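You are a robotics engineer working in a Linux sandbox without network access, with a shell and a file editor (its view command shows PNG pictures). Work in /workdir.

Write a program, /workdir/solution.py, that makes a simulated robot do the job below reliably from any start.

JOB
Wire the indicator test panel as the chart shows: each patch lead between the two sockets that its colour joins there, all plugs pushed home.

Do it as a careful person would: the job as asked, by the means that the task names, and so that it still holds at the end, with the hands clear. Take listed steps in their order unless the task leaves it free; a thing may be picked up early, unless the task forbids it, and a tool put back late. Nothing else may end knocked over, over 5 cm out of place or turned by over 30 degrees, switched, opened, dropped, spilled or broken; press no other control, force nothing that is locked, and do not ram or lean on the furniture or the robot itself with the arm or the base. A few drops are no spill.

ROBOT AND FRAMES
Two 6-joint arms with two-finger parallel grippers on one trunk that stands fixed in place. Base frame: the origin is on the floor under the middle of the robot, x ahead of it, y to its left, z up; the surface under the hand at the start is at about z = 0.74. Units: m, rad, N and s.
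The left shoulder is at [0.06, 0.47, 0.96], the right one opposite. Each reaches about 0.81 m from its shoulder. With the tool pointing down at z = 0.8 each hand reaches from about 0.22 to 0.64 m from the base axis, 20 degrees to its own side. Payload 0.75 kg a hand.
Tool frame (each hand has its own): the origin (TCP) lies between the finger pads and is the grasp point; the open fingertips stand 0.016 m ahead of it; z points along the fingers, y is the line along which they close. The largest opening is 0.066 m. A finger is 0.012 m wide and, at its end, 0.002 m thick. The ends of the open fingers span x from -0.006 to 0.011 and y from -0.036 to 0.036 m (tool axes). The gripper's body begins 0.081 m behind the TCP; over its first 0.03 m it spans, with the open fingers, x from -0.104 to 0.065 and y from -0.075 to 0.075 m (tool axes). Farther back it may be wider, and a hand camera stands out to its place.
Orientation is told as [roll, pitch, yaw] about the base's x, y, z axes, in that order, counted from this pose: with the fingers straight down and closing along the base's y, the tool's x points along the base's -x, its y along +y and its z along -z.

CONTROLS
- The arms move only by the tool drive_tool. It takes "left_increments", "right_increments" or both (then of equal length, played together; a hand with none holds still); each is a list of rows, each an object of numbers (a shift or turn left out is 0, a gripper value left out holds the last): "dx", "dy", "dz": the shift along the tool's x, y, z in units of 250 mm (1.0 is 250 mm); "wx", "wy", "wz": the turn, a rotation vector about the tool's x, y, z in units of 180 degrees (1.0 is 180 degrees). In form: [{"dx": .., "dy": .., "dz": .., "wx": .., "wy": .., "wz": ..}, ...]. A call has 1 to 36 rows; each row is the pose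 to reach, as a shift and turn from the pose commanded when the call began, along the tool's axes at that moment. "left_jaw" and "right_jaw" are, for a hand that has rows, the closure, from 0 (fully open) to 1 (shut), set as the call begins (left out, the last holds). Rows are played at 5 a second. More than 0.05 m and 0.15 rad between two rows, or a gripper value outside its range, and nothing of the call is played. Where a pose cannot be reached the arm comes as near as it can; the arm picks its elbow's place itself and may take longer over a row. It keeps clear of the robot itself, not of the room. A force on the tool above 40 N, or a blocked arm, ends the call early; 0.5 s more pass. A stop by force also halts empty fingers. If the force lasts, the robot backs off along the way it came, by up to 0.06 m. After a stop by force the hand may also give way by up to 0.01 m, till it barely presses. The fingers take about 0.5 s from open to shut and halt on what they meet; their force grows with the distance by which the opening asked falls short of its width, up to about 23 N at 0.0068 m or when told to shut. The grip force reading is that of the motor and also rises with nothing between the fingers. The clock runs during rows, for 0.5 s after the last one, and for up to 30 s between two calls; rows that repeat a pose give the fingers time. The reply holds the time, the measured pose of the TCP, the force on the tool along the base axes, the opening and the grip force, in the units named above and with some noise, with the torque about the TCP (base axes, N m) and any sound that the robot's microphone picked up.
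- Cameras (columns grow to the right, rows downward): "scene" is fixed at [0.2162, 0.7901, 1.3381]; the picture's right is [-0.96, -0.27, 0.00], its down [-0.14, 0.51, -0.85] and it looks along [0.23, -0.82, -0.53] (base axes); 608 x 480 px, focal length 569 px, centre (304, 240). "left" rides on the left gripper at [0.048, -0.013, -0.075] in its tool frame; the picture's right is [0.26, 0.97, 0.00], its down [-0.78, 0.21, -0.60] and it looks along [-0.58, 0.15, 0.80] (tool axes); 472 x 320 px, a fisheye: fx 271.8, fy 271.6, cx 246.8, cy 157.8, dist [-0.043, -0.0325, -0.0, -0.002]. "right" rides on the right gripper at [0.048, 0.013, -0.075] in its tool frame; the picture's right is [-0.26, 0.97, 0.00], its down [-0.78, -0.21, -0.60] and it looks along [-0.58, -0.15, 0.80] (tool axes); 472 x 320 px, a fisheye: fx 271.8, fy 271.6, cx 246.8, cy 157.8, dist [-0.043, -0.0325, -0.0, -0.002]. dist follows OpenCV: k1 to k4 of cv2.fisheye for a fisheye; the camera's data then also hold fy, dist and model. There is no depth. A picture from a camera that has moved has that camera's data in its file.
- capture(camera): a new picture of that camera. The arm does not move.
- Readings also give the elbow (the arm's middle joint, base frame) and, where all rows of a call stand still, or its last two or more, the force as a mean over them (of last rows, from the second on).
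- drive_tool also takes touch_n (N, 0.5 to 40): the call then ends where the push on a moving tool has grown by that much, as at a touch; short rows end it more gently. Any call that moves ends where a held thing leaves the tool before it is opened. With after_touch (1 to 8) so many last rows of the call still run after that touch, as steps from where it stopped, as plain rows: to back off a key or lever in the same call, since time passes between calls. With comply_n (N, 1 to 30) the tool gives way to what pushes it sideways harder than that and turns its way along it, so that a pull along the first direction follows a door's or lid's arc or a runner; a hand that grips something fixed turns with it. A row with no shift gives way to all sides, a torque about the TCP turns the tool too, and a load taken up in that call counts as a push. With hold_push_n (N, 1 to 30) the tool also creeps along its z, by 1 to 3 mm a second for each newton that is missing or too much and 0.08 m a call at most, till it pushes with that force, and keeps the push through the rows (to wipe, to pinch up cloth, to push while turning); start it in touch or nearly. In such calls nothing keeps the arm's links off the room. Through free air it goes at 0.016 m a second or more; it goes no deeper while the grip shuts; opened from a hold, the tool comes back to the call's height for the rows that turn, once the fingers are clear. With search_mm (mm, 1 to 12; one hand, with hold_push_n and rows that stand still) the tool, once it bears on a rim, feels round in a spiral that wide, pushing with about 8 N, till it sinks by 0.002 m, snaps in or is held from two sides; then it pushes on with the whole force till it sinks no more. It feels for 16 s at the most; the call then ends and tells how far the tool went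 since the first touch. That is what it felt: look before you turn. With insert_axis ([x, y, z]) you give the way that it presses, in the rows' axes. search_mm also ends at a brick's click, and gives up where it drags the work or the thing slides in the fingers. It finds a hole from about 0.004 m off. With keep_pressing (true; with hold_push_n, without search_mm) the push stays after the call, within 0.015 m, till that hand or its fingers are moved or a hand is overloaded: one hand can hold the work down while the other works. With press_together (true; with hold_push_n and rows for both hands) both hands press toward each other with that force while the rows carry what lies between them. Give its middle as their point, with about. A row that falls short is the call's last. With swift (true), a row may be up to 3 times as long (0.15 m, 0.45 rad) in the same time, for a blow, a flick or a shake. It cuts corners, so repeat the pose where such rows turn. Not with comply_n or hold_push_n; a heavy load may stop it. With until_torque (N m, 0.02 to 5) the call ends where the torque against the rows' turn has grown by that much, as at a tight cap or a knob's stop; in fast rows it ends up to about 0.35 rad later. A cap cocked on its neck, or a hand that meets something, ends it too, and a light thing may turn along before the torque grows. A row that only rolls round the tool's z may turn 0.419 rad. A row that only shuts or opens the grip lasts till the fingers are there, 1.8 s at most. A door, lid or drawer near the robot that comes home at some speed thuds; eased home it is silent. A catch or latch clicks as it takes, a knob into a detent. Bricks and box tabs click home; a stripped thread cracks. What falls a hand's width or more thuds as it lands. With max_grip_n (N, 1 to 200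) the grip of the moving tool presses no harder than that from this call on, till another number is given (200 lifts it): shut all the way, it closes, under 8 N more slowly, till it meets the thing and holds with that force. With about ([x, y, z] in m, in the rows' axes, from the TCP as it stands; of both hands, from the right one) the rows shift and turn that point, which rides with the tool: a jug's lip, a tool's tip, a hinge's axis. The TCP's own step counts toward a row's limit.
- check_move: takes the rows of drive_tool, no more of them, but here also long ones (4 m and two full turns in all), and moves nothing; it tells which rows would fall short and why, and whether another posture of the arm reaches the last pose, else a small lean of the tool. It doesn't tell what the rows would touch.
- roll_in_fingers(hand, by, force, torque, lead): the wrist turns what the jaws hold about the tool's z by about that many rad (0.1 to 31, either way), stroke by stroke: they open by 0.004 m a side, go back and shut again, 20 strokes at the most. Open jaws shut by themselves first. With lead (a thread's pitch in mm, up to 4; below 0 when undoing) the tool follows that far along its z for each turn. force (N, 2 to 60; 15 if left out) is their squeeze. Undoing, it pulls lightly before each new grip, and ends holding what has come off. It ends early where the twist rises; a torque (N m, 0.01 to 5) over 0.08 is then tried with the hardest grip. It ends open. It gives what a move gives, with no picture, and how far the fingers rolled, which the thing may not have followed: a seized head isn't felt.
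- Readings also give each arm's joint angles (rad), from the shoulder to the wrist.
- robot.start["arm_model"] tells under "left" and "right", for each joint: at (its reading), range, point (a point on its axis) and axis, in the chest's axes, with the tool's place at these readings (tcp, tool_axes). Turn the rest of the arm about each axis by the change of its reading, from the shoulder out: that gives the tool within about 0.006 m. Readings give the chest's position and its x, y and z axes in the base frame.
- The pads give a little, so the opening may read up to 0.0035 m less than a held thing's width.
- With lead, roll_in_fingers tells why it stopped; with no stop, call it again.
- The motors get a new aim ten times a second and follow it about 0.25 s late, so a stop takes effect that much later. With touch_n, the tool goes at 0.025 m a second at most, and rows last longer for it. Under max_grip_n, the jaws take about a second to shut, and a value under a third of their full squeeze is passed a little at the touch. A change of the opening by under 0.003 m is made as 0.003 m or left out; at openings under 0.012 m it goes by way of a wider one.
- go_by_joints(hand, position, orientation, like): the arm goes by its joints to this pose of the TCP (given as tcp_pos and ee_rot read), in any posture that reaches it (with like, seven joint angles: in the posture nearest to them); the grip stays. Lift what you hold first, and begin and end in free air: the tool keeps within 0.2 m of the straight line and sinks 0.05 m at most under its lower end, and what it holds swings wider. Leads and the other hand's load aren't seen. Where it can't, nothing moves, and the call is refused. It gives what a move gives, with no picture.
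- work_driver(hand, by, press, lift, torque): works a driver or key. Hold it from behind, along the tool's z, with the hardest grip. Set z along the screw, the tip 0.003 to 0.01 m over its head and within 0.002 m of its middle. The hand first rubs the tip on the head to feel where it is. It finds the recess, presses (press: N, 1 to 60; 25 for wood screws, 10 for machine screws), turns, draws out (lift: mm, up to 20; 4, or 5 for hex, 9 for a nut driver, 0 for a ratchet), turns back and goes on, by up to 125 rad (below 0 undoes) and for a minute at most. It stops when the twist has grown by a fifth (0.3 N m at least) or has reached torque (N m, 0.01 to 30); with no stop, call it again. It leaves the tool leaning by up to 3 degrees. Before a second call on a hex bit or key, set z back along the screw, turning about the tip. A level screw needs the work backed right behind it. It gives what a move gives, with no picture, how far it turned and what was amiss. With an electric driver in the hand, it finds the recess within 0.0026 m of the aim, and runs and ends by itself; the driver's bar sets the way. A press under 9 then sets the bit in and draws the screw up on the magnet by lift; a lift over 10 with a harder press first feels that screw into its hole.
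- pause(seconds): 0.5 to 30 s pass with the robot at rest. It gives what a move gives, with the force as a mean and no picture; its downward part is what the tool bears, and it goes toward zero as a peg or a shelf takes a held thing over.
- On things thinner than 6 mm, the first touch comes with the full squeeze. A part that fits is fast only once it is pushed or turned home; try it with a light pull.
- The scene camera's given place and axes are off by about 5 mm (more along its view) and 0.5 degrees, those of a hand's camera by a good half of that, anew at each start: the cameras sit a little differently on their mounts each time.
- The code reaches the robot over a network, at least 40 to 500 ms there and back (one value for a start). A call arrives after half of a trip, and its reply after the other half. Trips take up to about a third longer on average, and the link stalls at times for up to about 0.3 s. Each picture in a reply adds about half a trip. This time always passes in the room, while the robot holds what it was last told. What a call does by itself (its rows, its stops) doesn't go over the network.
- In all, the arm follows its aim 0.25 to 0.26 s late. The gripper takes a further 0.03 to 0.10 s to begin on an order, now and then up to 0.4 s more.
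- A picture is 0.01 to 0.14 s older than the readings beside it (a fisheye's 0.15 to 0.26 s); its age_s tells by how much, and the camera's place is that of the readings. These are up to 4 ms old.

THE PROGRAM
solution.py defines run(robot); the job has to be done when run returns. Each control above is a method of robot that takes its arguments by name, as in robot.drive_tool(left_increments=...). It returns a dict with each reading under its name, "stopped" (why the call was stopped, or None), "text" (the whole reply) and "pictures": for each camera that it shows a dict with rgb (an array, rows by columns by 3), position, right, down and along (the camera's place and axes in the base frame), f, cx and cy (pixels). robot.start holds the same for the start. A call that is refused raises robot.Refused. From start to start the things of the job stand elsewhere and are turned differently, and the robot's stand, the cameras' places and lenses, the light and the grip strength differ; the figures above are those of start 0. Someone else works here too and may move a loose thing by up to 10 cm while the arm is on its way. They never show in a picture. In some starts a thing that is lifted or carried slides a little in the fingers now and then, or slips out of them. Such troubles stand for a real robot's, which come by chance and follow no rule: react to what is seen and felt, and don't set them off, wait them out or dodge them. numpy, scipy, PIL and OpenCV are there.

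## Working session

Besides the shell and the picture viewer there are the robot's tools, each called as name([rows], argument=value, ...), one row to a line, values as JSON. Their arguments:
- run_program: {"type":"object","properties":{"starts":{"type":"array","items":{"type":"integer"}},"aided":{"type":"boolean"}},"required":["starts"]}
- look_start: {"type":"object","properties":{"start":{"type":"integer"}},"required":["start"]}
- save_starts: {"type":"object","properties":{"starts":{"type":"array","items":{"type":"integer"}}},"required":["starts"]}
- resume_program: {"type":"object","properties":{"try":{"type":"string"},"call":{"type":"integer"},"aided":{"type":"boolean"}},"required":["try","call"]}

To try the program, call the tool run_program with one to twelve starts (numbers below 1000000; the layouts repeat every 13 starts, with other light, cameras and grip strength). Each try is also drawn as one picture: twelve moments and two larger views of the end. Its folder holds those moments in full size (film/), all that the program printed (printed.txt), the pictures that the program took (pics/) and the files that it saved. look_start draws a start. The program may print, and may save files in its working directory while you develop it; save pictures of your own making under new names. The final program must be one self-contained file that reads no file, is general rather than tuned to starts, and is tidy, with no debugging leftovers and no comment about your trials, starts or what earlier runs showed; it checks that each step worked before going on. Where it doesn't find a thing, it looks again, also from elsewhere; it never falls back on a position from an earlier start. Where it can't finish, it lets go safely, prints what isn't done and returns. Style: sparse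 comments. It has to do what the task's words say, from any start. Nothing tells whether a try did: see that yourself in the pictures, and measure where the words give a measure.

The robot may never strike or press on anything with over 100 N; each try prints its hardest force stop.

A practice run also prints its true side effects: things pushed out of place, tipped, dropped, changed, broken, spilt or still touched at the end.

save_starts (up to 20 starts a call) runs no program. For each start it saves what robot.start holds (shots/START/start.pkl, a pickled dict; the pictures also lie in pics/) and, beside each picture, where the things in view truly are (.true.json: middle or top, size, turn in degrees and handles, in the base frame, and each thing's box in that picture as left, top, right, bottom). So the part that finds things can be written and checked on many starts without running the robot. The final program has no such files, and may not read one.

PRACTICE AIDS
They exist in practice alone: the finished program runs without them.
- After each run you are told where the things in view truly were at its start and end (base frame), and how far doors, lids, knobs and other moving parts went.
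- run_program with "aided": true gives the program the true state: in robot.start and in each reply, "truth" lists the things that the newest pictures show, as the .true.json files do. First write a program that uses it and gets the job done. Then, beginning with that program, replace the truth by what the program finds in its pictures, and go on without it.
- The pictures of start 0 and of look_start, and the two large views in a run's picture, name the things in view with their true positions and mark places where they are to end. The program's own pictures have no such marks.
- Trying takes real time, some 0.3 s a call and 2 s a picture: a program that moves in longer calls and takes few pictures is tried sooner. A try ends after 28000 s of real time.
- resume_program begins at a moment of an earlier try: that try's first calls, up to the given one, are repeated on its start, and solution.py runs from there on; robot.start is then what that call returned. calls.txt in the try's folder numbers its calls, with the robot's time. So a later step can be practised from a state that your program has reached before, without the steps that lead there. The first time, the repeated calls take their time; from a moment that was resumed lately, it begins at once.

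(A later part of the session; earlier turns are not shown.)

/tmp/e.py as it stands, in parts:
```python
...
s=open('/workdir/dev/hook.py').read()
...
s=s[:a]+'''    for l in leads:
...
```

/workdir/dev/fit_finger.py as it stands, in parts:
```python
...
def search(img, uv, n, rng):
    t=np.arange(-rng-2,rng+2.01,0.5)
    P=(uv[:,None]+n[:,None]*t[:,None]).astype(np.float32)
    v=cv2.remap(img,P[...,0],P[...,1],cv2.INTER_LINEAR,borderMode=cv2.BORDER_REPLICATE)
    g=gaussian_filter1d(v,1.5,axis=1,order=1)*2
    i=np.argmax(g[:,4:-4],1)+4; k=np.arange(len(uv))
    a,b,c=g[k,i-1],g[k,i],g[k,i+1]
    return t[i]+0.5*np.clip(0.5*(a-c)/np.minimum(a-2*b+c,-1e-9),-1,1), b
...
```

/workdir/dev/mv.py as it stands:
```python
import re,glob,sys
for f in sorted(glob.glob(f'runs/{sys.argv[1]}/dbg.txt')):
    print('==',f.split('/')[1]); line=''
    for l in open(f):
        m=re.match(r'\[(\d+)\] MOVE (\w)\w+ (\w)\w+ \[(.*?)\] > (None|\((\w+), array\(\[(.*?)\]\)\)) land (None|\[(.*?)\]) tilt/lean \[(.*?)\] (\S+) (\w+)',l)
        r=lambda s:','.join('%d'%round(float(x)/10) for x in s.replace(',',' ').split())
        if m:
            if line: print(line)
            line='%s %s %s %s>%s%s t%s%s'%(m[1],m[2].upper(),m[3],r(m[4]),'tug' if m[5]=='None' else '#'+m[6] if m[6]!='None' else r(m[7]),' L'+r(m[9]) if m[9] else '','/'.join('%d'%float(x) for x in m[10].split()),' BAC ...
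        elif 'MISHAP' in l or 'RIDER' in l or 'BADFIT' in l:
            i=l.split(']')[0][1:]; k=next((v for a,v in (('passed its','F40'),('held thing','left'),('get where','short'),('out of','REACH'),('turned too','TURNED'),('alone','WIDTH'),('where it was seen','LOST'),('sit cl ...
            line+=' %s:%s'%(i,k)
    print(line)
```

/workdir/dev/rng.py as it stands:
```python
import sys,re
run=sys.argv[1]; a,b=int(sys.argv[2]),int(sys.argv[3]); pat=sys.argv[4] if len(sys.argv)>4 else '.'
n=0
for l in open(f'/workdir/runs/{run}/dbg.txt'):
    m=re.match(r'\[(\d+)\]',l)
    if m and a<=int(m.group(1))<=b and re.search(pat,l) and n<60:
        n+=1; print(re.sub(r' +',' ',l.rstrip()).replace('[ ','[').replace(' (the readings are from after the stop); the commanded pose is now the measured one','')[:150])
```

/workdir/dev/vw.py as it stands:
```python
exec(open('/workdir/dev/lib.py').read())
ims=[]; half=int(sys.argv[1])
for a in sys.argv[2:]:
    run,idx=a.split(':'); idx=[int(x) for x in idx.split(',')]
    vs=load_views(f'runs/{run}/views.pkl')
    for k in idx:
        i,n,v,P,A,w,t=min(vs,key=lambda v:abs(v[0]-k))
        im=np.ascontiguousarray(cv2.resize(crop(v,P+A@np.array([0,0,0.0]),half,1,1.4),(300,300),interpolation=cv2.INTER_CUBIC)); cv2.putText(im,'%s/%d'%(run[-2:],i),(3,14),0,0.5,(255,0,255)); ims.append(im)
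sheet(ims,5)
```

run_program(starts=[67,69,76,77,78,79,80,81,83,85,87,88], aided=true)

```text
start 67: the program ran to its end; ended at 1907 s after 1021 calls; force stops 3, the hardest at 40 N; side effects: none; picture: runs/017_start67/film.png
truly, at the start (base frame, m): red patch lead middle [0.292, 0.134, 0.742]; red banana plug middle [0.42, 0.177, 0.746], turned 97.0 degrees; red banana plug middle [0.426, 0.125, 0.746], turned 96.0 degrees; yellow patch lead middle [0.371, -0.143, 0.742]; yellow banana plug middle [0.504, -0.122, 0.746], turned 88.0 degrees; yellow banana plug middle [0.502, -0.174, 0.746], turned 88.0 degrees; black patch lead middle [0.344, 0.343, 0.742]; black banana plug middle [0.477, 0.363, 0.746], turned 88.0 degrees; black banana plug middle [0.475, 0.311, 0.746], turned 88.0 degrees; green patch lead middle [0.354, 0.073, 0.744]; green banana plug middle [0.486, 0.045, 0.746], turned 68.0 degrees; green banana plug middle [0.466, -0.003, 0.746], turned 67.0 degrees
truly, at the end (base frame, m): red patch lead middle [0.411, 0.288, 0.759]; red banana plug middle [0.54, 0.357, 0.78], turned 90.0 degrees; red banana plug middle [0.539, 0.212, 0.78], turned 90.0 degrees; yellow patch lead middle [0.418, 0.178, 0.761]; yellow banana plug middle [0.54, 0.289, 0.78], turned 90.0 degrees; yellow banana plug middle [0.54, 0.067, 0.78], turned 90.0 degrees; black patch lead middle [0.419, 0.027, 0.758]; black banana plug middle [0.54, 0.144, 0.78], turned 90.0 degrees; black banana plug middle [0.54, -0.078, 0.78], turned 90.0 degrees; green patch lead middle [0.426, -0.071, 0.768]; green banana plug middle [0.54, -0.146, 0.78], turned -85.0 degrees; green banana plug middle [0.538, -0.001, 0.78], turned 89.0 degrees
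Setback: the black plug has turned too far in the fingers.
Setback: the left arm stopped in row 3 (left hand): the force on the tool passed its limit at 40 N (the readings are from after the stop).
Setback: the right arm stopped in row 3 (right hand): the held thing left the tool.
Setback: the right arm stopped in row 3 (right hand): the held thing left the tool.
Setback: the right arm stopped in row 3 (right hand): the force on the tool passed its limit at 40 N (the readings are from after the stop).
Setback: the right arm stopped in row 5 (right hand): the force on the tool passed its limit at 40 N (the readings are from after the stop).
Setback: the green plug isn't where it was seen.
Setback: the green plug isn't where it was seen.
All four leads are wired as the chart shows, and all plugs are home.

start 69: the program ran to its end; ended at 1147 s after 799 calls; force stops 0; side effects: none; picture: runs/017_start69/film.png
truly, at the start (base frame, m): red patch lead middle [0.317, 0.243, 0.742]; red banana plug middle [0.448, 0.212, 0.746], turned 64.0 degrees; red banana plug middle [0.427, 0.165, 0.746], turned 64.0 degrees; yellow patch lead middle [0.314, -0.017, 0.742]; yellow banana plug middle [0.448, -0.032, 0.746], turned 73.0 degrees; yellow banana plug middle [0.432, -0.082, 0.746], turned 72.0 degrees; black patch lead middle [0.309, 0.346, 0.742]; black banana plug middle [0.45, 0.337, 0.746], turned 83.0 degrees; black banana plug middle [0.423, 0.291, 0.746], turned 76.0 degrees; green patch lead middle [0.312, 0.095, 0.742]; green banana plug middle [0.447, 0.092, 0.746], turned 78.0 degrees; green banana plug middle [0.436, 0.041, 0.746], turned 78.0 degrees
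truly, at the end (base frame, m): red patch lead middle [0.411, 0.288, 0.759]; red banana plug middle [0.539, 0.357, 0.78], turned 90.0 degrees; red banana plug middle [0.54, 0.212, 0.78], turned 90.0 degrees; yellow patch lead middle [0.419, 0.179, 0.758]; yellow banana plug middle [0.539, 0.289, 0.78], turned 90.0 degrees; yellow banana plug middle [0.54, 0.067, 0.78], turned 90.0 degrees; black patch lead middle [0.418, 0.033, 0.76]; black banana plug middle [0.54, 0.144, 0.78], turned 90.0 degrees; black banana plug middle [0.54, -0.078, 0.78], turned 90.0 degrees; green patch lead middle [0.412, -0.077, 0.758]; green banana plug middle [0.54, -0.001, 0.78], turned 90.0 degrees; green banana plug middle [0.54, -0.146, 0.78], turned 90.0 degrees
Setback: the left arm stopped in row 1 (left hand): the held thing left the tool.
Setback: the right arm stopped in row 3 (right hand): the held thing left the tool.
Setback: the left arm stopped in row 2 (left hand): the held thing left the tool.
All four leads are wired as the chart shows, and all plugs are home.

start 76: the program ran to its end; ended at 1340 s after 822 calls; force stops 1, the hardest at 40 N; side effects: none; picture: runs/017_start76/film.png
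truly, at the start (base frame, m): red patch lead middle [0.339, 0.097, 0.742]; red banana plug middle [0.464, 0.145, 0.746], turned 100.0 degrees; red banana plug middle [0.473, 0.094, 0.746], turned 100.0 degrees; yellow patch lead middle [0.307, -0.196, 0.742]; yellow banana plug middle [0.414, -0.113, 0.746], turned 116.0 degrees; yellow banana plug middle [0.437, -0.16, 0.746], turned 116.0 degrees; black patch lead middle [0.32, 0.237, 0.742]; black banana plug middle [0.451, 0.267, 0.746], turned 92.0 degrees; black banana plug middle [0.453, 0.215, 0.746], turned 92.0 degrees; green patch lead middle [0.319, 0.006, 0.742]; green banana plug middle [0.445, 0.052, 0.746], turned 99.0 degrees; green banana plug middle [0.454, 0.001, 0.746], turned 99.0 degrees
truly, at the end (base frame, m): red patch lead middle [0.412, 0.236, 0.757]; red banana plug middle [0.54, 0.306, 0.78], turned 90.0 degrees; red banana plug middle [0.54, 0.162, 0.78], turned 90.0 degrees; yellow patch lead middle [0.421, 0.132, 0.77]; yellow banana plug middle [0.54, 0.017, 0.78], turned 90.0 degrees; yellow banana plug middle [0.54, 0.238, 0.78], turned -89.0 degrees; black patch lead middle [0.423, -0.023, 0.768]; black banana plug middle [0.54, -0.128, 0.78], turned -90.0 degrees; black banana plug middle [0.54, 0.093, 0.78], turned 90.0 degrees; green patch lead middle [0.412, -0.126, 0.756]; green banana plug middle [0.539, -0.052, 0.78], turned 90.0 degrees; green banana plug middle [0.539, -0.196, 0.78], turned 89.0 degrees
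Setback: the right arm stopped in row 1 (right hand): the held thing left the tool.
Setback: the right arm stopped in row 4 (right hand): the force on the tool passed its limit at 40 N (the readings are from after the stop).
Setback: the left arm stopped in row 2 (left hand): the held thing left the tool.
All four leads are wired as the chart shows, and all plugs are home.

start 77: the program ran to its end; ended at 1685 s after 1127 calls; force stops 5, the hardest at 40 N; side effects: none; picture: runs/017_start77/film.png
truly, at the start (base frame, m): red patch lead middle [0.346, 0.093, 0.742]; red banana plug middle [0.481, 0.095, 0.746], turned 80.0 degrees; red banana plug middle [0.472, 0.044, 0.746], turned 80.0 degrees; yellow patch lead middle [0.283, -0.068, 0.742]; yellow banana plug middle [0.413, -0.106, 0.746], turned 63.0 degrees; yellow banana plug middle [0.389, -0.152, 0.746], turned 63.0 degrees; black patch lead middle [0.357, 0.363, 0.742]; black banana plug middle [0.485, 0.32, 0.746], turned 60.0 degrees; black banana plug middle [0.46, 0.275, 0.746], turned 60.0 degrees; green patch lead middle [0.366, -0.106, 0.747]; green banana plug middle [0.475, -0.028, 0.746], turned 113.0 degrees; green banana plug middle [0.494, -0.076, 0.746], turned 113.0 degrees
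truly, at the end (base frame, m): red patch lead middle [0.411, 0.233, 0.759]; red banana plug middle [0.539, 0.307, 0.78], turned 90.0 degrees; red banana plug middle [0.539, 0.162, 0.78], turned 90.0 degrees; yellow patch lead middle [0.418, 0.126, 0.761]; yellow banana plug middle [0.54, 0.239, 0.78], turned 90.0 degrees; yellow banana plug middle [0.54, 0.017, 0.78], turned 91.0 degrees; black patch lead middle [0.418, -0.02, 0.76]; black banana plug middle [0.54, 0.094, 0.78], turned 90.0 degrees; black banana plug middle [0.54, -0.128, 0.78], turned 90.0 degrees; green patch lead middle [0.412, -0.127, 0.761]; green banana plug middle [0.539, -0.051, 0.78], turned 90.0 degrees; green banana plug middle [0.54, -0.196, 0.78], turned 90.0 degrees
Setback: the right arm stopped in row 7 (right hand): the force on the tool passed its limit at 40 N (the readings are from after the stop).
Setback: the right arm stopped in row 6 (right hand): the force on the tool passed its limit at 40 N (the readings are from after the stop).
Setback: the right arm stopped in row 3 (right hand): the held thing left the tool.
Setback: the right arm stopped in row 3 (right hand): the held thing left the tool.
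Setback: the left arm stopped in row 22 (left hand): the force on the tool passed its limit at 40 N (the readings are from after the stop).
Setback: the left arm stopped in row 3 (left hand): the held thing left the tool.
Setback: the left arm stopped in row 3 (left hand): the held thing left the tool.
Setback: the left arm stopped in row 4 (left hand): the held thing left the tool.
Setback: the right arm didn't get where it was sent.
Setback: the right arm stopped in row 11 (right hand): the force on the tool passed its limit at 40 N (the readings are from after the stop).
Setback: the left arm stopped in row 15 (left hand): the force on the tool passed its limit at 40 N (the readings are from after the stop).
All four leads are wired as the chart shows, and all plugs are home.

start 78: the program ran to its end; ended at 1659 s after 886 calls; force stops 3, the hardest at 40 N; side effects: none; picture: runs/017_start78/film.png
truly, at the start (base frame, m): red patch lead middle [0.305, 0.163, 0.742]; red banana plug middle [0.459, 0.145, 0.746], turned 82.0 degrees; red banana plug middle [0.39, 0.081, 0.746], turned 70.0 degrees; yellow patch lead middle [0.342, -0.025, 0.742]; yellow banana plug middle [0.471, -0.062, 0.746], turned 62.0 degrees; yellow banana plug middle [0.449, -0.108, 0.746], turned 61.0 degrees; black patch lead middle [0.277, 0.287, 0.742]; black banana plug middle [0.412, 0.298, 0.746], turned 84.0 degrees; black banana plug middle [0.406, 0.247, 0.746], turned 84.0 degrees; green patch lead middle [0.313, 0.061, 0.744]; green banana plug middle [0.463, 0.04, 0.746], turned 77.0 degrees; green banana plug middle [0.411, 0.007, 0.747], turned 84.0 degrees
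truly, at the end (base frame, m): red patch lead middle [0.412, 0.287, 0.758]; red banana plug middle [0.54, 0.356, 0.78], turned 90.0 degrees; red banana plug middle [0.54, 0.212, 0.78], turned 90.0 degrees; yellow patch lead middle [0.419, 0.177, 0.759]; yellow banana plug middle [0.54, 0.288, 0.78], turned 90.0 degrees; yellow banana plug middle [0.54, 0.067, 0.78], turned 90.0 degrees; black patch lead middle [0.418, 0.034, 0.76]; black banana plug middle [0.54, 0.143, 0.78], turned 90.0 degrees; black banana plug middle [0.54, -0.078, 0.78], turned 90.0 degrees; green patch lead middle [0.411, -0.077, 0.758]; green banana plug middle [0.539, -0.001, 0.78], turned 89.0 degrees; green banana plug middle [0.54, -0.146, 0.78], turned 90.0 degrees
Setback: the left arm stopped in row 3 (left hand): the held thing left the tool.
Setback: the left arm stopped in row 4 (left hand): the held thing left the tool.
Setback: the left arm stopped in row 10 (left hand): the held thing left the tool.
Setback: the left arm stopped in row 9 (left hand): the force on the tool passed its limit at 40 N (the readings are from after the stop).
Setback: the left arm stopped in row 3 (left hand): the held thing left the tool.
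Setback: the right arm stopped in row 4 (right hand): the held thing left the tool.
Setback: the right arm stopped in row 14 (right hand): the held thing left the tool.
Setback: the right arm stopped in row 3 (right hand): the held thing left the tool.
Setback: the right arm stopped in row 5 (right hand): the held thing left the tool.
Setback: the right arm stopped in row 2 (right hand): the held thing left the tool.
Setback: the right arm stopped in row 3 (right hand): the held thing left the tool.
Setback: the left arm stopped in row 3 (left hand): the force on the tool passed its limit at 40 N (the readings are from after the stop).
Setback: the right arm stopped in row 5 (right hand): the force on the tool passed its limit at 40 N (the readings are from after the stop).
All four leads are wired as the chart shows, and all plugs are home.

start 79: the program ran to its end; ended at 1271 s after 798 calls; force stops 1, the hardest at 40 N; side effects: none; picture: runs/017_start79/film.png
truly, at the start (base frame, m): red patch lead middle [0.313, 0.061, 0.742]; red banana plug middle [0.438, 0.111, 0.746], turned 101.0 degrees; red banana plug middle [0.447, 0.06, 0.746], turned 101.0 degrees; yellow patch lead middle [0.296, -0.15, 0.743]; yellow banana plug middle [0.41, -0.08, 0.746], turned 109.0 degrees; yellow banana plug middle [0.429, -0.128, 0.746], turned 111.0 degrees; black patch lead middle [0.372, 0.348, 0.742]; black banana plug middle [0.5, 0.305, 0.746], turned 60.0 degrees; black banana plug middle [0.474, 0.26, 0.746], turned 60.0 degrees; green patch lead middle [0.362, -0.095, 0.742]; green banana plug middle [0.479, -0.027, 0.746], turned 109.0 degrees; green banana plug middle [0.496, -0.076, 0.746], turned 109.0 degrees
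truly, at the end (base frame, m): red patch lead middle [0.412, 0.238, 0.758]; red banana plug middle [0.54, 0.307, 0.78], turned 90.0 degrees; red banana plug middle [0.54, 0.162, 0.78], turned 90.0 degrees; yellow patch lead middle [0.418, 0.126, 0.76]; yellow banana plug middle [0.538, 0.239, 0.78], turned 90.0 degrees; yellow banana plug middle [0.54, 0.016, 0.78], turned 91.0 degrees; black patch lead middle [0.418, -0.016, 0.759]; black banana plug middle [0.54, 0.094, 0.78], turned 90.0 degrees; black banana plug middle [0.539, -0.128, 0.78], turned 90.0 degrees; green patch lead middle [0.412, -0.126, 0.758]; green banana plug middle [0.54, -0.051, 0.78], turned 90.0 degrees; green banana plug middle [0.54, -0.196, 0.78], turned 90.0 degrees
Setback: the left arm stopped in row 18 (left hand): the held thing left the tool.
Setback: the right arm stopped in row 3 (right hand): the held thing left the tool.
Setback: the left arm stopped in row 4 (left hand): the held thing left the tool.
Setback: the left arm stopped in row 4 (left hand): the force on the tool passed its limit at 40 N (the readings are from after the stop).
Setback: the left arm stopped in row 4 (left hand): the held thing left the tool.
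Setback: the left arm stopped in row 3 (left hand): the held thing left the tool.
All four leads are wired as the chart shows, and all plugs are home.

start 80: the program ran to its end; ended at 1735 s after 898 calls; force stops 3, the hardest at 40 N; side effects: none; picture: runs/017_start80/film.png
truly, at the start (base frame, m): red patch lead middle [0.292, 0.134, 0.742]; red banana plug middle [0.42, 0.177, 0.746], turned 97.0 degrees; red banana plug middle [0.426, 0.125, 0.746], turned 96.0 degrees; yellow patch lead middle [0.371, -0.143, 0.742]; yellow banana plug middle [0.504, -0.122, 0.746], turned 88.0 degrees; yellow banana plug middle [0.502, -0.174, 0.746], turned 88.0 degrees; black patch lead middle [0.344, 0.342, 0.742]; black banana plug middle [0.477, 0.363, 0.746], turned 88.0 degrees; black banana plug middle [0.475, 0.311, 0.746], turned 88.0 degrees; green patch lead middle [0.354, 0.073, 0.744]; green banana plug middle [0.486, 0.045, 0.746], turned 68.0 degrees; green banana plug middle [0.466, -0.003, 0.746], turned 67.0 degrees
truly, at the end (base frame, m): red patch lead middle [0.411, 0.288, 0.758]; red banana plug middle [0.539, 0.356, 0.78], turned 90.0 degrees; red banana plug middle [0.54, 0.212, 0.78], turned 90.0 degrees; yellow patch lead middle [0.418, 0.179, 0.761]; yellow banana plug middle [0.54, 0.288, 0.78], turned 90.0 degrees; yellow banana plug middle [0.539, 0.066, 0.78], turned 90.0 degrees; black patch lead middle [0.419, 0.031, 0.758]; black banana plug middle [0.54, 0.143, 0.78], turned 90.0 degrees; black banana plug middle [0.539, -0.078, 0.78], turned 90.0 degrees; green patch lead middle [0.412, -0.077, 0.759]; green banana plug middle [0.54, -0.001, 0.78], turned 90.0 degrees; green banana plug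 middle [0.54, -0.146, 0.78], turned 90.0 degrees
Setback: the left arm stopped in row 4 (left hand): the held thing left the tool.
Setback: the right arm stopped in row 5 (right hand): the held thing left the tool.
Setback: the right arm stopped in row 20 (right hand): the force on the tool passed its limit at 40 N (the readings are from after the stop).
Setback: the right arm stopped in row 3 (right hand): the held thing left the tool.
Setback: the left arm stopped in row 2 (left hand): the held thing left the tool.
Setback: the left arm stopped in row 8 (left hand): the force on the tool passed its limit at 40 N (the readings are from after the stop).
Setback: the left arm stopped in row 14 (left hand): the force on the tool passed its limit at 40 N (the readings are from after the stop).
Setback: the right arm stopped in row 3 (right hand): the held thing left the tool.
All four leads are wired as the chart shows, and all plugs are home.

start 81: the program ran to its end; ended at 1217 s after 841 calls; force stops 0; side effects: none; picture: runs/017_start81/film.png
truly, at the start (base frame, m): red patch lead middle [0.306, 0.088, 0.742]; red banana plug middle [0.44, 0.1, 0.746], turned 84.0 degrees; red banana plug middle [0.435, 0.048, 0.746], turned 84.0 degrees; yellow patch lead middle [0.327, -0.151, 0.742]; yellow banana plug middle [0.461, -0.146, 0.746], turned 81.0 degrees; yellow banana plug middle [0.453, -0.197, 0.746], turned 81.0 degrees; black patch lead middle [0.343, 0.247, 0.742]; black banana plug middle [0.473, 0.285, 0.746], turned 95.0 degrees; black banana plug middle [0.477, 0.233, 0.746], turned 95.0 degrees; green patch lead middle [0.372, -0.047, 0.742]; green banana plug middle [0.506, -0.037, 0.746], turned 83.0 degrees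; green banana plug middle [0.5, -0.089, 0.746], turned 83.0 degrees
truly, at the end (base frame, m): red patch lead middle [0.412, 0.236, 0.757]; red banana plug middle [0.54, 0.306, 0.78], turned 90.0 degrees; red banana plug middle [0.54, 0.161, 0.78], turned 91.0 degrees; yellow patch lead middle [0.421, 0.131, 0.77]; yellow banana plug middle [0.539, 0.017, 0.78], turned 90.0 degrees; yellow banana plug middle [0.54, 0.238, 0.78], turned -88.0 degrees; black patch lead middle [0.442, -0.018, 0.763]; black banana plug middle [0.54, -0.128, 0.78], turned 90.0 degrees; black banana plug middle [0.54, 0.093, 0.78], turned 90.0 degrees; green patch lead middle [0.412, -0.126, 0.757]; green banana plug middle [0.54, -0.052, 0.78], turned 90.0 degrees; green banana plug middle [0.54, -0.196, 0.78], turned 90.0 degrees
Setback: the yellow plug isn't where it was seen.
All four leads are wired as the chart shows, and all plugs are home.

start 83: the program ran to its end; ended at 1030 s after 745 calls; force stops 0; side effects: none; picture: runs/017_start83/film.png
truly, at the start (base frame, m): red patch lead middle [0.357, -0.034, 0.742]; red banana plug middle [0.485, 0.008, 0.746], turned 97.0 degrees; red banana plug middle [0.491, -0.044, 0.746], turned 97.0 degrees; yellow patch lead middle [0.367, -0.324, 0.742]; yellow banana plug middle [0.482, -0.253, 0.746], turned 110.0 degrees; yellow banana plug middle [0.5, -0.302, 0.746], turned 110.0 degrees; black patch lead middle [0.368, 0.125, 0.742]; black banana plug middle [0.501, 0.151, 0.746], turned 90.0 degrees; black banana plug middle [0.501, 0.099, 0.746], turned 90.0 degrees; green patch lead middle [0.348, -0.142, 0.742]; green banana plug middle [0.483, -0.146, 0.746], turned 77.0 degrees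; green banana plug middle [0.471, -0.196, 0.746], turned 77.0 degrees
truly, at the end (base frame, m): red patch lead middle [0.412, 0.133, 0.758]; red banana plug middle [0.54, 0.206, 0.78], turned 90.0 degrees; red banana plug middle [0.539, 0.062, 0.78], turned 90.0 degrees; yellow patch lead middle [0.419, 0.026, 0.76]; yellow banana plug middle [0.54, 0.138, 0.78], turned 90.0 degrees; yellow banana plug middle [0.54, -0.083, 0.78], turned 90.0 degrees; black patch lead middle [0.419, -0.121, 0.759]; black banana plug middle [0.54, -0.007, 0.78], turned 90.0 degrees; black banana plug middle [0.54, -0.228, 0.78], turned 90.0 degrees; green patch lead middle [0.429, -0.258, 0.77]; green banana plug middle [0.54, -0.152, 0.78], turned 91.0 degrees; green banana plug middle [0.539, -0.297, 0.78], turned 90.0 degrees
All four leads are wired as the chart shows, and all plugs are home.

start 85: the program ran to its end; ended at 1882 s after 1141 calls; force stops 4, the hardest at 40 N; side effects: none; picture: runs/017_start85/film.png
truly, at the start (base frame, m): red patch lead middle [0.341, 0.058, 0.744]; red banana plug middle [0.427, 0.161, 0.747], turned 127.0 degrees; red banana plug middle [0.467, 0.112, 0.747], turned 121.0 degrees; yellow patch lead middle [0.292, -0.174, 0.742]; yellow banana plug middle [0.421, -0.135, 0.746], turned 96.0 degrees; yellow banana plug middle [0.426, -0.187, 0.746], turned 96.0 degrees; black patch lead middle [0.295, 0.246, 0.742]; black banana plug middle [0.423, 0.287, 0.746], turned 97.0 degrees; black banana plug middle [0.429, 0.236, 0.746], turned 97.0 degrees; green patch lead middle [0.355, 0.094, 0.743]; green banana plug middle [0.484, 0.052, 0.746], turned 61.0 degrees; green banana plug middle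 [0.458, 0.006, 0.747], turned 61.0 degrees
truly, at the end (base frame, m): red patch lead middle [0.411, 0.237, 0.759]; red banana plug middle [0.54, 0.306, 0.78], turned 90.0 degrees; red banana plug middle [0.539, 0.161, 0.78], turned 90.0 degrees; yellow patch lead middle [0.431, 0.095, 0.757]; yellow banana plug middle [0.539, 0.238, 0.78], turned 90.0 degrees; yellow banana plug middle [0.539, 0.016, 0.78], turned 90.0 degrees; black patch lead middle [0.441, 0.001, 0.779]; black banana plug middle [0.54, 0.093, 0.78], turned 90.0 degrees; black banana plug middle [0.54, -0.128, 0.78], turned 89.0 degrees; green patch lead middle [0.412, -0.123, 0.758]; green banana plug middle [0.54, -0.052, 0.78], turned 90.0 degrees; green banana plug middle [0.54, -0.196, 0.78], turned 90.0 degrees
Setback: the left arm stopped in row 6 (left hand): the force on the tool passed its limit at 40 N (the readings are from after the stop).
Setback: the left arm stopped in row 5 (left hand): the force on the tool passed its limit at 40 N (the readings are from after the stop).
Setback: the left arm stopped in row 9 (left hand): the force on the tool passed its limit at 40 N (the readings are from after the stop).
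Setback: the right arm didn't get where it was sent.
Setback: the left arm didn't get where it was sent.
Setback: the black plug isn't where it was seen.
Setback: the black plug isn't where it was seen.
Setback: the black plug has turned too far in the fingers.
Setback: the right arm stopped in row 4 (right hand): the force on the tool passed its limit at 40 N (the readings are from after the stop).
All four leads are wired as the chart shows, and all plugs are home.

start 87: the program ran to its end; ended at 1175 s after 812 calls; force stops 2, the hardest at 40 N; side effects: none; picture: runs/017_start87/film.png
truly, at the start (base frame, m): red patch lead middle [0.273, -0.026, 0.743]; red banana plug middle [0.412, 0.028, 0.746], turned 108.0 degrees; red banana plug middle [0.393, -0.039, 0.746], turned 100.0 degrees; yellow patch lead middle [0.302, -0.225, 0.742]; yellow banana plug middle [0.427, -0.274, 0.746], turned 57.0 degrees; yellow banana plug middle [0.399, -0.318, 0.746], turned 57.0 degrees; black patch lead middle [0.276, 0.108, 0.742]; black banana plug middle [0.403, 0.154, 0.746], turned 99.0 degrees; black banana plug middle [0.411, 0.102, 0.746], turned 99.0 degrees; green patch lead middle [0.315, -0.115, 0.742]; green banana plug middle [0.449, -0.134, 0.746], turned 71.0 degrees; green banana plug middle [0.432, -0.183, 0.746], turned 71.0 degrees
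truly, at the end (base frame, m): red patch lead middle [0.362, 0.137, 0.758]; red banana plug middle [0.489, 0.206, 0.78], turned 90.0 degrees; red banana plug middle [0.49, 0.061, 0.78], turned 90.0 degrees; yellow patch lead middle [0.368, 0.024, 0.759]; yellow banana plug middle [0.49, 0.138, 0.78], turned 90.0 degrees; yellow banana plug middle [0.489, -0.083, 0.78], turned 90.0 degrees; black patch lead middle [0.369, -0.121, 0.757]; black banana plug middle [0.49, -0.007, 0.78], turned 90.0 degrees; black banana plug middle [0.489, -0.228, 0.78], turned 90.0 degrees; green patch lead middle [0.361, -0.227, 0.759]; green banana plug middle [0.49, -0.151, 0.78], turned 90.0 degrees; green banana plug middle [0.49, -0.296, 0.78], turned 90.0 degrees
Setback: the left arm stopped in row 3 (left hand): the held thing left the tool.
Setback: the left arm stopped in row 3 (left hand): the held thing left the tool.
Setback: the right arm stopped in row 12 (right hand): the force on the tool passed its limit at 40 N (the readings are from after the stop).
Setback: the right arm stopped in row 11 (right hand): the force on the tool passed its limit at 40 N (the readings are from after the stop).
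All four leads are wired as the chart shows, and all plugs are home.

start 88: the program ran to its end; ended at 1365 s after 872 calls; force stops 2, the hardest at 40 N; side effects: none; picture: runs/017_start88/film.png
truly, at the start (base frame, m): red patch lead middle [0.331, 0.047, 0.745]; red banana plug middle [0.446, 0.132, 0.746], turned 117.0 degrees; red banana plug middle [0.451, 0.082, 0.747], turned 122.0 degrees; yellow patch lead middle [0.297, -0.076, 0.742]; yellow banana plug middle [0.428, -0.106, 0.746], turned 66.0 degrees; yellow banana plug middle [0.407, -0.154, 0.746], turned 66.0 degrees; black patch lead middle [0.282, 0.299, 0.742]; black banana plug middle [0.412, 0.264, 0.746], turned 64.0 degrees; black banana plug middle [0.39, 0.217, 0.746], turned 64.0 degrees; green patch lead middle [0.37, 0.05, 0.742]; green banana plug middle [0.497, 0.011, 0.746], turned 64.0 degrees; green banana plug middle [0.475, -0.036, 0.746], turned 62.0 degrees
truly, at the end (base frame, m): red patch lead middle [0.412, 0.238, 0.758]; red banana plug middle [0.54, 0.306, 0.78], turned 90.0 degrees; red banana plug middle [0.539, 0.161, 0.78], turned 90.0 degrees; yellow patch lead middle [0.419, 0.129, 0.76]; yellow banana plug middle [0.54, 0.238, 0.78], turned 90.0 degrees; yellow banana plug middle [0.54, 0.016, 0.78], turned 90.0 degrees; black patch lead middle [0.419, -0.02, 0.758]; black banana plug middle [0.54, 0.093, 0.78], turned 90.0 degrees; black banana plug middle [0.54, -0.128, 0.78], turned 90.0 degrees; green patch lead middle [0.411, -0.128, 0.759]; green banana plug middle [0.539, -0.052, 0.78], turned 90.0 degrees; green banana plug middle [0.539, -0.196, 0.78], turned 90.0 degrees
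Setback: the left arm stopped in row 3 (left hand): the force on the tool passed its limit at 40 N (the readings are from after the stop).
Setback: the left arm stopped in row 11 (left hand): the held thing left the tool.
Setback: the left arm stopped in row 3 (left hand): the force on the tool passed its limit at 40 N (the readings are from after the stop).
Setback: the left arm stopped in row 3 (left hand): the held thing left the tool.
Setback: the right arm didn't get where it was sent.
All four leads are wired as the chart shows, and all plugs are home.
```

```bash
cd /workdir; grep -h END runs/017_*/dbg.txt | cut -c1-140; echo; grep -E 'socket 1 gap|END' runs/017_start79/dbg.txt | cut -c1-130; echo; grep -E 'socket 5 gap|END' runs/017_start67/dbg.txt | cut -c1-130; python3 dev/mv.py '017_*' | cut -c1-160 | grep -v '^$' | awk 'BEGIN{ORS=" | "} /^==/{printf "\n"} {print}' | sed -E 's/ t[0-9]+\/-?[0-9]+\/-?[0-9]+//g' | cut -c1-700
```

```text
[1007] END [] {0: np.float64(-0.7), 1: np.float64(-0.3), 2: np.float64(0.6), 3: np.float64(0.5), 4: np.float64(-0.2), 5: np.float64(1.0), 6:
[785] END [] {0: np.float64(0.7), 1: np.float64(0.7), 2: np.float64(0.4), 3: np.float64(0.5), 4: np.float64(0.1), 5: np.float64(-0.2), 6: np
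[808] END [] {0: np.float64(0.6), 1: np.float64(-0.2), 2: np.float64(0.3), 3: np.float64(0.5), 4: np.float64(-0.1), 5: np.float64(0.4), 6: n
[1113] END [] {0: np.float64(0.2), 1: np.float64(-0.3), 2: np.float64(0.3), 3: np.float64(0.8), 4: np.float64(0.8), 5: np.float64(0.6), 6: n
[872] END [] {0: np.float64(-0.2), 1: np.float64(0.2), 2: np.float64(0.6), 3: np.float64(0.5), 4: np.float64(-0.2), 5: np.float64(0.3), 6: n
[784] END [] {0: np.float64(-0.4), 1: np.float64(1.0), 2: np.float64(0.5), 3: np.float64(0.6), 4: np.float64(0.2), 5: np.float64(-0.1), 6: n
[884] END [] {0: np.float64(0.9), 1: np.float64(-0.0), 2: np.float64(0.3), 3: np.float64(0.5), 4: np.float64(0.6), 5: np.float64(-0.3), 6: n
[827] END [] {0: np.float64(0.3), 1: np.float64(-0.1), 2: np.float64(0.2), 3: np.float64(0.4), 4: np.float64(0.5), 5: np.float64(0.0), 6: np
[731] END [] {0: np.float64(0.0), 1: np.float64(-0.0), 2: np.float64(0.6), 3: np.float64(0.3), 4: np.float64(-0.1), 5: np.float64(-0.2), 6: 
[1127] END [] {0: np.float64(-0.0), 1: np.float64(0.8), 2: np.float64(0.8), 3: np.float64(0.4), 4: np.float64(0.8), 5: np.float64(-0.1), 6: 
[798] END [] {0: np.float64(0.6), 1: np.float64(-0.1), 2: np.float64(-0.6), 3: np.float64(0.2), 4: np.float64(0.8), 5: np.float64(0.2), 6: n
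[858] END [] {0: np.float64(0.5), 1: np.float64(0.1), 2: np.float64(0.6), 3: np.float64(0.4), 4: np.float64(-0.3), 5: np.float64(1.0), 6: np

[664]   socket 1 gap 5.7066 [-0.   0.1] [0.1 0.7] 0.93 51 TRUE [-19.4 178.4  40. ] 0 90
[679]   socket 1 gap 4.2615 [-0.2  0.1] [0.5 0.7] 0.98 54 TRUE [-18.4 177.4  40. ] 1 90
[702]   socket 1 gap 1.5621 [-0.1  0.1] [0.3 0.5] 0.93 51 TRUE [-15.4 177.4  40. ] 1 89
[717]   socket 1 gap 1.0169 [-0.1  0.1] [0.5 0.7] 0.93 51 TRUE [-15.4 177.4  40. ] 1 89
[737]   socket 1 gap 0.9802 [-0.1  0.1] [0.1 0.6] 0.95 52 TRUE [-15.4 178.4  40. ] 1 89
[784] END [] {0: np.float64(-0.4), 1: np.float64(1.0), 2: np.float64(0.5), 3: np.float64(0.6), 4: np.float64(0.2), 5: np.float64(-

[705]   socket 5 gap 6.3822 [-0.   0.2] [0.7 0.9] 0.91 50 TRUE [ -23.6 -104.8   40. ] 1 90
[720]   socket 5 gap 6.772 [0.  0.1] [0.2 1. ] 0.98 54 TRUE [ -23.6 -103.8   39. ] 0 91
[734]   socket 5 gap 6.7666 [-0.1  0.1] [0.2 0.9] 0.98 54 TRUE [ -23.6 -103.8   39. ] 0 91
[755]   socket 5 gap 1.9035 [0.1 0.2] [-0.2  0.9] 0.98 54 TRUE [ -19.6 -103.8   40. ] 0 89
[981]   socket 5 gap 1.5098 [-0.   0.2] [0.2 0.9] 0.96 53 TRUE [ -18.6 -103.8   40. ] 0 90
[994]   socket 5 gap 0.9828 [0.4 0.2] [-1.   0.2] 0.93 51 TRUE [ -18.6 -103.8   40. ] -1 90
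[1007] END [] {0: np.float64(-0.7), 1: np.float64(-0.3), 2: np.float64(0.6), 3: np.float64(0.5), 4: np.float64(-0.2), 5: np.float6

== 017_start67 | 35 L b -8,26>#3 L-19,-11 68:TURNED | 101 L b -16,12>#3 L-19,-11 | 187 R b -17,-10>#6 | 257 L r -8,6>#0 L-16,6 | 340 L r -14,6>#2 | 407 R y -5,-28>-16,-26 L-14,-6 | 457 L y -14,-9>#1 L-16,6 527:F40 | 567 L y -12,-2>#4 | 648 R g -3,-13>#5 L-16,-20 713:left 727:left 748:F40 770:F40 | 788 R g -9,-17>-16,-26 BACK 790:LOST | 806 R g -8,-15>tug L-11,-21 | 839 R g -12,-18>#7 848:LOST | 864 R g -12,-18>tug L-15,-24 | 897 R g -14,-26>#7 | 
== 017_start69 | 35 L y -11,-14>#1 L-19,5 49:left | 77 L y -10,-14>#1 L-19,5 | 160 L y -17,4>#4 | 231 R g -12,-6>#7 L-14,-16 290:left | 328 R g -12,-16>#5 | 397 L b -10,23>#3 L-19,-10 | 495 R b -17,-9>#6 | 587 L r -7,8>#0 L-13,8 648:left | 686 L r -12,9>#2 | 
== 017_start76 | 35 R g -10,-5>#7 L-16,-11 99:left 123:F40 | 160 R g -14,-11>#5 | 233 L b -10,16>#3 L-16,-4 | 316 R b -13,-5>#6 | 382 L r -9,9>#0 L-16,10 | 465 L r -14,10>#2 | 536 R y -14,-17>#4 L-16,4 548:rider | 637 L y -12,1>tug L-16,7 | 670 L y -18,12>#1 682:rider 717:left | 
== 017_start77 | 35 R g -8,-8>#5 L-14,-26 104:F40 124:F40 138:left 152:left | 170 R g -13,-23>#7 | 251 L b -7,27>#3 L-14,-6 | 341 R b -14,-4>#6 | 408 R r -2,2>tug L-6,-4 | 441 L r -5,-4>#2 L-14,24 467:F40 | 500 L r -5,-4>#2 L-14,24 561:left 575:left 604:left | 628 L r -13,22>#0 | 697 R y -17,-20>-10,-22 L-14,-7 | 747 R y -10,-22>-16,-18 L-14,-7 758:short | 776 R y -11,-22>tug L-17,-18 | 809 R y -17,-18>-13,-20 L-14,-7 | 859 R y -13,-21>#4 L-19,0 930:F40 950:F40 | 988 L y -15,4>#1 | 
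== 017_start78 | 35 L r -10,4>#0 L-16,5 | 116 L r -15,6>#2 160:left 175:left 191:left | 227 L y -8,-17>#1 L-16,5 | 312 L y -15,4>#4 367:F40 381:left | 423 R g -13,-10>#7 L-16,-16 483:left 501:left | 525 R g -14,-15>#5 570:left 586:left 600:left 614:left | 632 L b -14,19>#3 L-19,-10 702:F40 | 739 R b -17,-10>#6 839:F40 | 
== 017_start79 | 35 R g -8,-8>#5 L-16,-25 | 119 R g -14,-23>#7 | 189 L b -5,25>#3 L-16,-6 255:left | 294 R b -14,-6>#6 346:left | 383 L r -12,6>#0 L-16,10 | 464 L r -15,10>#2 | 535 R y -11,-19>#4 L-16,4 | 624 L y -15,-4>#1 672:left 695:F40 710:left 724:left | 
== 017_start80 | 35 L b -8,26>#3 L-19,-12 114:left | 150 R b -17,-10>#6 197:left 219:F40 234:left | 258 L r -13,7>#0 L-14,6 | 338 L r -13,7>#2 | 410 R y -5,-28>-14,-26 L-19,-16 | 460 L y -18,-18>#1 L-14,8 | 545 L y -9,-3>#4 592:left 612:F40 634:F40 | 672 R g -7,-11>#7 L-19,-16 | 755 R g -16,-15>#5 815:left | 
== 017_start81 | 35 L r -11,4>#0 L-14,10 | 119 L r -13,11>#2 | 185 R g -5,-14>#7 L-14,-12 | 272 R g -13,-14>#5 | 341 L b -3,18>#3 L-14,-4 | 426 L b -12,-4>-14,-4 | 460 R b -13,-6>#6 | 530 R y -9,-20>#4 L-14,4 | 629 L y -10,1>#1 638:LOST | 654 L y -10,1>tug L-14,7 | 687 L y -15,11>tug L-15,4 | 720 L y -16,4>#1 | 
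== 017_start83 | 35 L r -7,5>#0 L-14,10 | 119 L r -13,10>#2 | 185 L b -5,20>#3 L-14,-2 | 281 R b -10,-2>#6 | 350 R y -5,-26>#4 L-14,4 | 434 L y -14,-3>#1 | 505 R g -7,-10>#5 L-14,-20 | 601 R g -7,-15>tug L-10,-9 | 634 R g -8,-11>#7 | 
== 017_start85 | 35 R g -10,-5>#7 L-16,-10 | 119 R g -14,-11>#5 | 188 R y -13,-19>-16,0 L-10,-16 | 238 L y -16,0>#1 L-10,5 | 323 L y -9,4>#4 378:F40 398:F40 419:F40 | 460 L b -13,23>#3 L-10,-7 | 558 R b -8,-2>#6 569:short | 598 L b -8,-3>tug L-8,4 612:short | 629 L b -8,0>tug L-8,7 | 662 L b -6,4>tug L-6,11 | 695 L b -3,10>-16,0 | 729 L b -10,5>-10,-8 | 763 R b -10,-5>#6 769:LOST | 785 R b -10,-5>#6 794:LOST | 810 R b -10,-5>#6 826:TURNED | 859 R b -17,-19>#6 910:F40 | 947 L r -13,12>#0 L-19,10 | 1031 L r -19,10>#2 | 
== 017_start87 | 35 L b -10,20>#3 L-10,-4 | 117 R b -9,-1>#6 | 187 L r -9,7>#0 L-10,13 248:left | 286 L r -10,14>#2 330:left | 369 R y -11,-27>#4 L-16,4 440:F40 463:F40 | 513 R y -13,-5>tug L-17,2 | 547 L y -16,1>#1 | 616 R g -7,-14>#7 L-10,-8 | 701 R g -10,-9>#5 | 
== 017_start88 | 35 L b -14,21>#3 L-14,-10 | 123 R b -13,-9>#6 | 191 L r -11,8>#0 L-14,16 | 280 L r -13,15>#2 334:F40 352:left | 390 R y -15,-21>-14,-24 L-19,-16 | 440 L y -18,-18>#1 L-14,8 | 523 L y -13,6>#4 579:F40 593:left | 632 R g -8,-9>#7 L-14,-7 643:short | 672 R g -8,-9>#7 L-14,-7 | 760 R g -13,-8>#5 | 
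```

```bash
cd /workdir; python3 - <<'E'
import re,glob,collections,pickle
import numpy as np
sn=[];un=[];texts=collections.Counter()
for f in sorted(glob.glob('/workdir/runs/01[4-7]*/dbg.txt')):
    last=None; heard=False; state={}
    for l in open(f):
        if 'TEXT' in l: texts[re.sub(r'[-\d.]+','#',l.split('TEXT')[1].strip())[:150]]+=1
        if 'snap' in l and 'TEXT' in l and last is not None: state[last]=state.get(last,0)+1
        m=re.search(r'socket (\d) gap (\S+) .* (\d\.\d+) (\d+) ',l)
        if m and float(m.group(3))>0.7:
            last=int(m.group(1)); (sn if state.get(last) else un).append((float(m.group(2)),f[-15:-8],last,state.get(last)))
print(np.histogram([s[0] for s in sn],[-2,-0.5,0,0.5,0.75,1,1.25,1.5,2,2.5,3,9]))
print(np.histogram([s[0] for s in un],[-2,-0.5,0,0.5,0.75,1,1.25,1.5,2,2.5,3,9]))
print(sorted(un)[:8]); print(sorted(sn)[-8:]); print(collections.Counter(s[3] for s in sn))
for t,c in texts.most_common(12): print(c,t)
log=pickle.load(open('runs/017_start79/log.pkl','rb'))
print([t for t in log[737][2]['truth']][:4])
E
```

```text
(array([ 12, 140, 173,  39,  52,  24,  11,   7,   0,   5,   5]), array([-2.  , -0.5 ,  0.  ,  0.5 ,  0.75,  1.  ,  1.25,  1.5 ,  2.  ,
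        2.5 ,  3.  ,  9.  ]))
(array([  0,   0,   2,   1,   0,   3,   7,  10,  12,  14, 318]), array([-2.  , -0.5 ,  0.  ,  0.5 ,  0.75,  1.  ,  1.25,  1.5 ,  2.  ,
        2.5 ,  3.  ,  9.  ]))
[(0.3979, 'start42', 6, None), (0.4606, 'start76', 6, None), (0.6287, 'start49', 6, None), (1.0396, 'start66', 7, None), (1.0591, 'start66', 7, None), (1.1438, 'start76', 7, None), (1.2693, 'start77', 5, None), (1.2738, 'start77', 4, None)]
[(2.857, 'start45', 4, 1), (2.9316, 'start45', 4, 1), (2.9772, 'start45', 4, 1), (3.336, 'start47', 3, 1), (3.3797, 'start45', 4, 1), (3.7493, 'start47', 3, 2), (3.7915, 'start47', 3, 1), (3.9315, 'start47', 3, 1)]
Counter({1: 455, 2: 10, 3: 3})
281 ['heard: snap']
10 ['heard: thud']
[{'name': 'red patch lead', 'centre': [0.412, 0.238, 0.758], 'corners': [[0.345, 0.274, 0.745], [0.342, 0.207, 0.743], [0.514, 0.162, 0.78], [0.514, 0.307, 0.78]], 'top_z': 0.78}, {'name': 'red banana plug', 'centre': [0.54, 0.307, 0.78], 'size': [0.013, 0.013, 0.056], 'yaw': 90.0, 'tilt': 90, 'foot_top_z': [0.773, 0.787]}, {'name': 'red banana plug', 'centre': [0.54, 0.162, 0.78], 'size': [0.013, 0.013, 0.056], 'yaw': 90.0, 'tilt': 90, 'foot_top_z': [0.773, 0.787]}, {'name': 'yellow patch lead', 'centre': [0.417, 0.127, 0.76], 'corners': [[0.364, 0.17, 0.748], [0.364, 0.083, 0.746], [0.513, 0.017, 0.78], [0.512, 0.238, 0.78]], 'top_z': 0.78}]
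```

```bash
cd /workdir; grep -H thud runs/01[4-7]*/dbg.txt | sed 's/dbg.txt//; s/runs\///; s/TEXT.*//' | tr '\n' ' '; echo; python3 dev/rng.py 017_start77 463 470 ' go |STOP|TEXT'; echo; python3 dev/rng.py 017_start77 755 759 ' go |grip|measured'; echo;  python3 dev/rng.py 017_start88 640 644 ' go |grip|measured'; echo; python3 dev/rng.py 017_start69 44 51 ' go |grip|measured|STOP';  echo; python3 dev/rng.py 017_start85 564 570 ' go |grip|measured|STOP'; python3 dev/vw.py 110 017_start67:790,846,848 017_start81:636,638 017_start85:565,567,769,792,794
```

```text
014_start51/:[381]  015_start54/:[113]  015_start54/:[151]  015_start58/:[113]  015_start58/:[151]  015_start59/:[113]  015_start59/:[151]  015_start62/:[113]  015_start62/:[151]  016_start67/:[290]  
[463] go l [-82.2 -34. 223.3] err [0.3 1.3 -1.6] [-0. 0.1 0. ] F [7.7 -9.5 -5.3] w 0.0116
[464] go l [-82.2 -34. 238.3] err [-0.1 0.9 -0.8] [0.3 0.2 -0. ] F [-1.5 0.7 -6.9] w 0.0116
[465] go l [-82.2 -34. 253.3] err [0. 0.7 0.3] [0.1 0.1 0.1] F [-0.6 1.1 -7.7] w 0.0116
[466] go l [-82.2 -34. 268.3] err [-0.6 1.1 -1.5] [0.1 0.1 -0. ] F [-0.8 0.8 -7.1] w 0.0116
[467] STOPPED stopped in row 22 (left hand): the force on the tool passed its limit at 40 N
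[468] go l [-74.8 -30.2 511.9] err [1.4 -1.3 -5.2] [0.3 0.2 0.3] F [13.7 -14.7 5.4] w 0.0116
[469] go l [-75.7 -20.6 73.5] err [2. -6.3 6.2] [-0.7 -0.4 0. ] F [-7.6 10.1 2.2] w 0.0116
[470] go l [-64.2 -30.1 41.5] err [1.5 -2.1 -0.3] [-0.4 -0.1 0.1] F [-11.1 12.8 3.6] w 0.0116

[755] go r [-95.8 -214.4 17.7] err [1.3 -0.1 0.5] [-0. -0.3 -0.1] F [1.9 3.5 13.6] w 0.0215
[756] before grip [4.4 -0.1 10.4]
[757] grip 0.0116
[758] go r [-95.3 -214.5 38.7] err [-3. -3.1 -11.8] [-1. 1.1 -0.2] F [6. 4.4 -6.6] w 0.0116
[759] go r [-100. -217.8 19.7] err [0.4 -0.7 0.7] [-0.2 0.1 -0.2] F [2.1 1.4 3.8] w 0.0116

[640] go r [-78.8 -91.4 19.1] err [-1.4 0.1 -0.3] [-0.4 0. 0.1] F [-4.2 -5.3 9.6] w 0.0224
[641] before grip [2.5 0.6 12.5]
[642] grip 0.0115
[643] go r [-80. -94.3 40.1] err [-3.1 -0.9 -11.7] [-0.8 0.6 0.1] F [10.3 15.1 -6.3] w 0.0115
[644] go r [-81.9 -95. 21.1] err [-0.4 0.9 -1.3] [-0.2 0.2 0.1] F [1.2 1.4 2.8] w 0.0115

[44] before grip [3.9 0.2 11.1]
[45] grip 0.0115
[46] go l [-104. -131.3 40.1] err [-0.7 -0.4 -4.5] [-0.2 0.1 0.1] F [9.3 -12.4 -6.6] w 0.0115
[47] measured [-77.7 -142.3 23.9] yp [-17.4 -1.1] x [0.8 0. -0.3] 2.1094 1.0 True
[48] go l [-104.7 -132. 72.7] err [-0.9 1.3 -3.8] [0.5 0.4 0.3] F [-3.3 3. -6.3] w 0.0
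[49] STOPPED stopped in row 1 (left hand): the held thing left the tool; the commanded pose is now the measured one
[51] go l [-104.1 -126. 120. ] err [-2. 1.4 -7.6] [0.8 0.5 0.4] F [-2.4 1.5 -6.2] w 0.022

[565] go r [-83.3 -20.9 21.2] err [0. 0.3 -0.7] [-0. -0.2 0.2] F [-6.5 -10.3 3.5] w 0.0221
[566] go r [-83.2 -20.6 20.2] err [-0.2 0.8 -0.4] [-0. 0. 0.1] F [-6.5 -11.1 5.9] w 0.0221
[567] before grip [2.6 -2.9 11.9]
[568] grip 0.0115
[569] go r [-83.1 -26.5 41.2] err [-3.4 -1.9 -14.4] [-1.1 0.8 -0. ] F [11.4 16.2 -5.7] w 0.0115
[570] go r [-85.6 -27.5 22.2] err [-0.4 1.8 -0.1] [-0.1 0.2 -0.3] F [6.2 11.3 -1.3] w 0.0115
```

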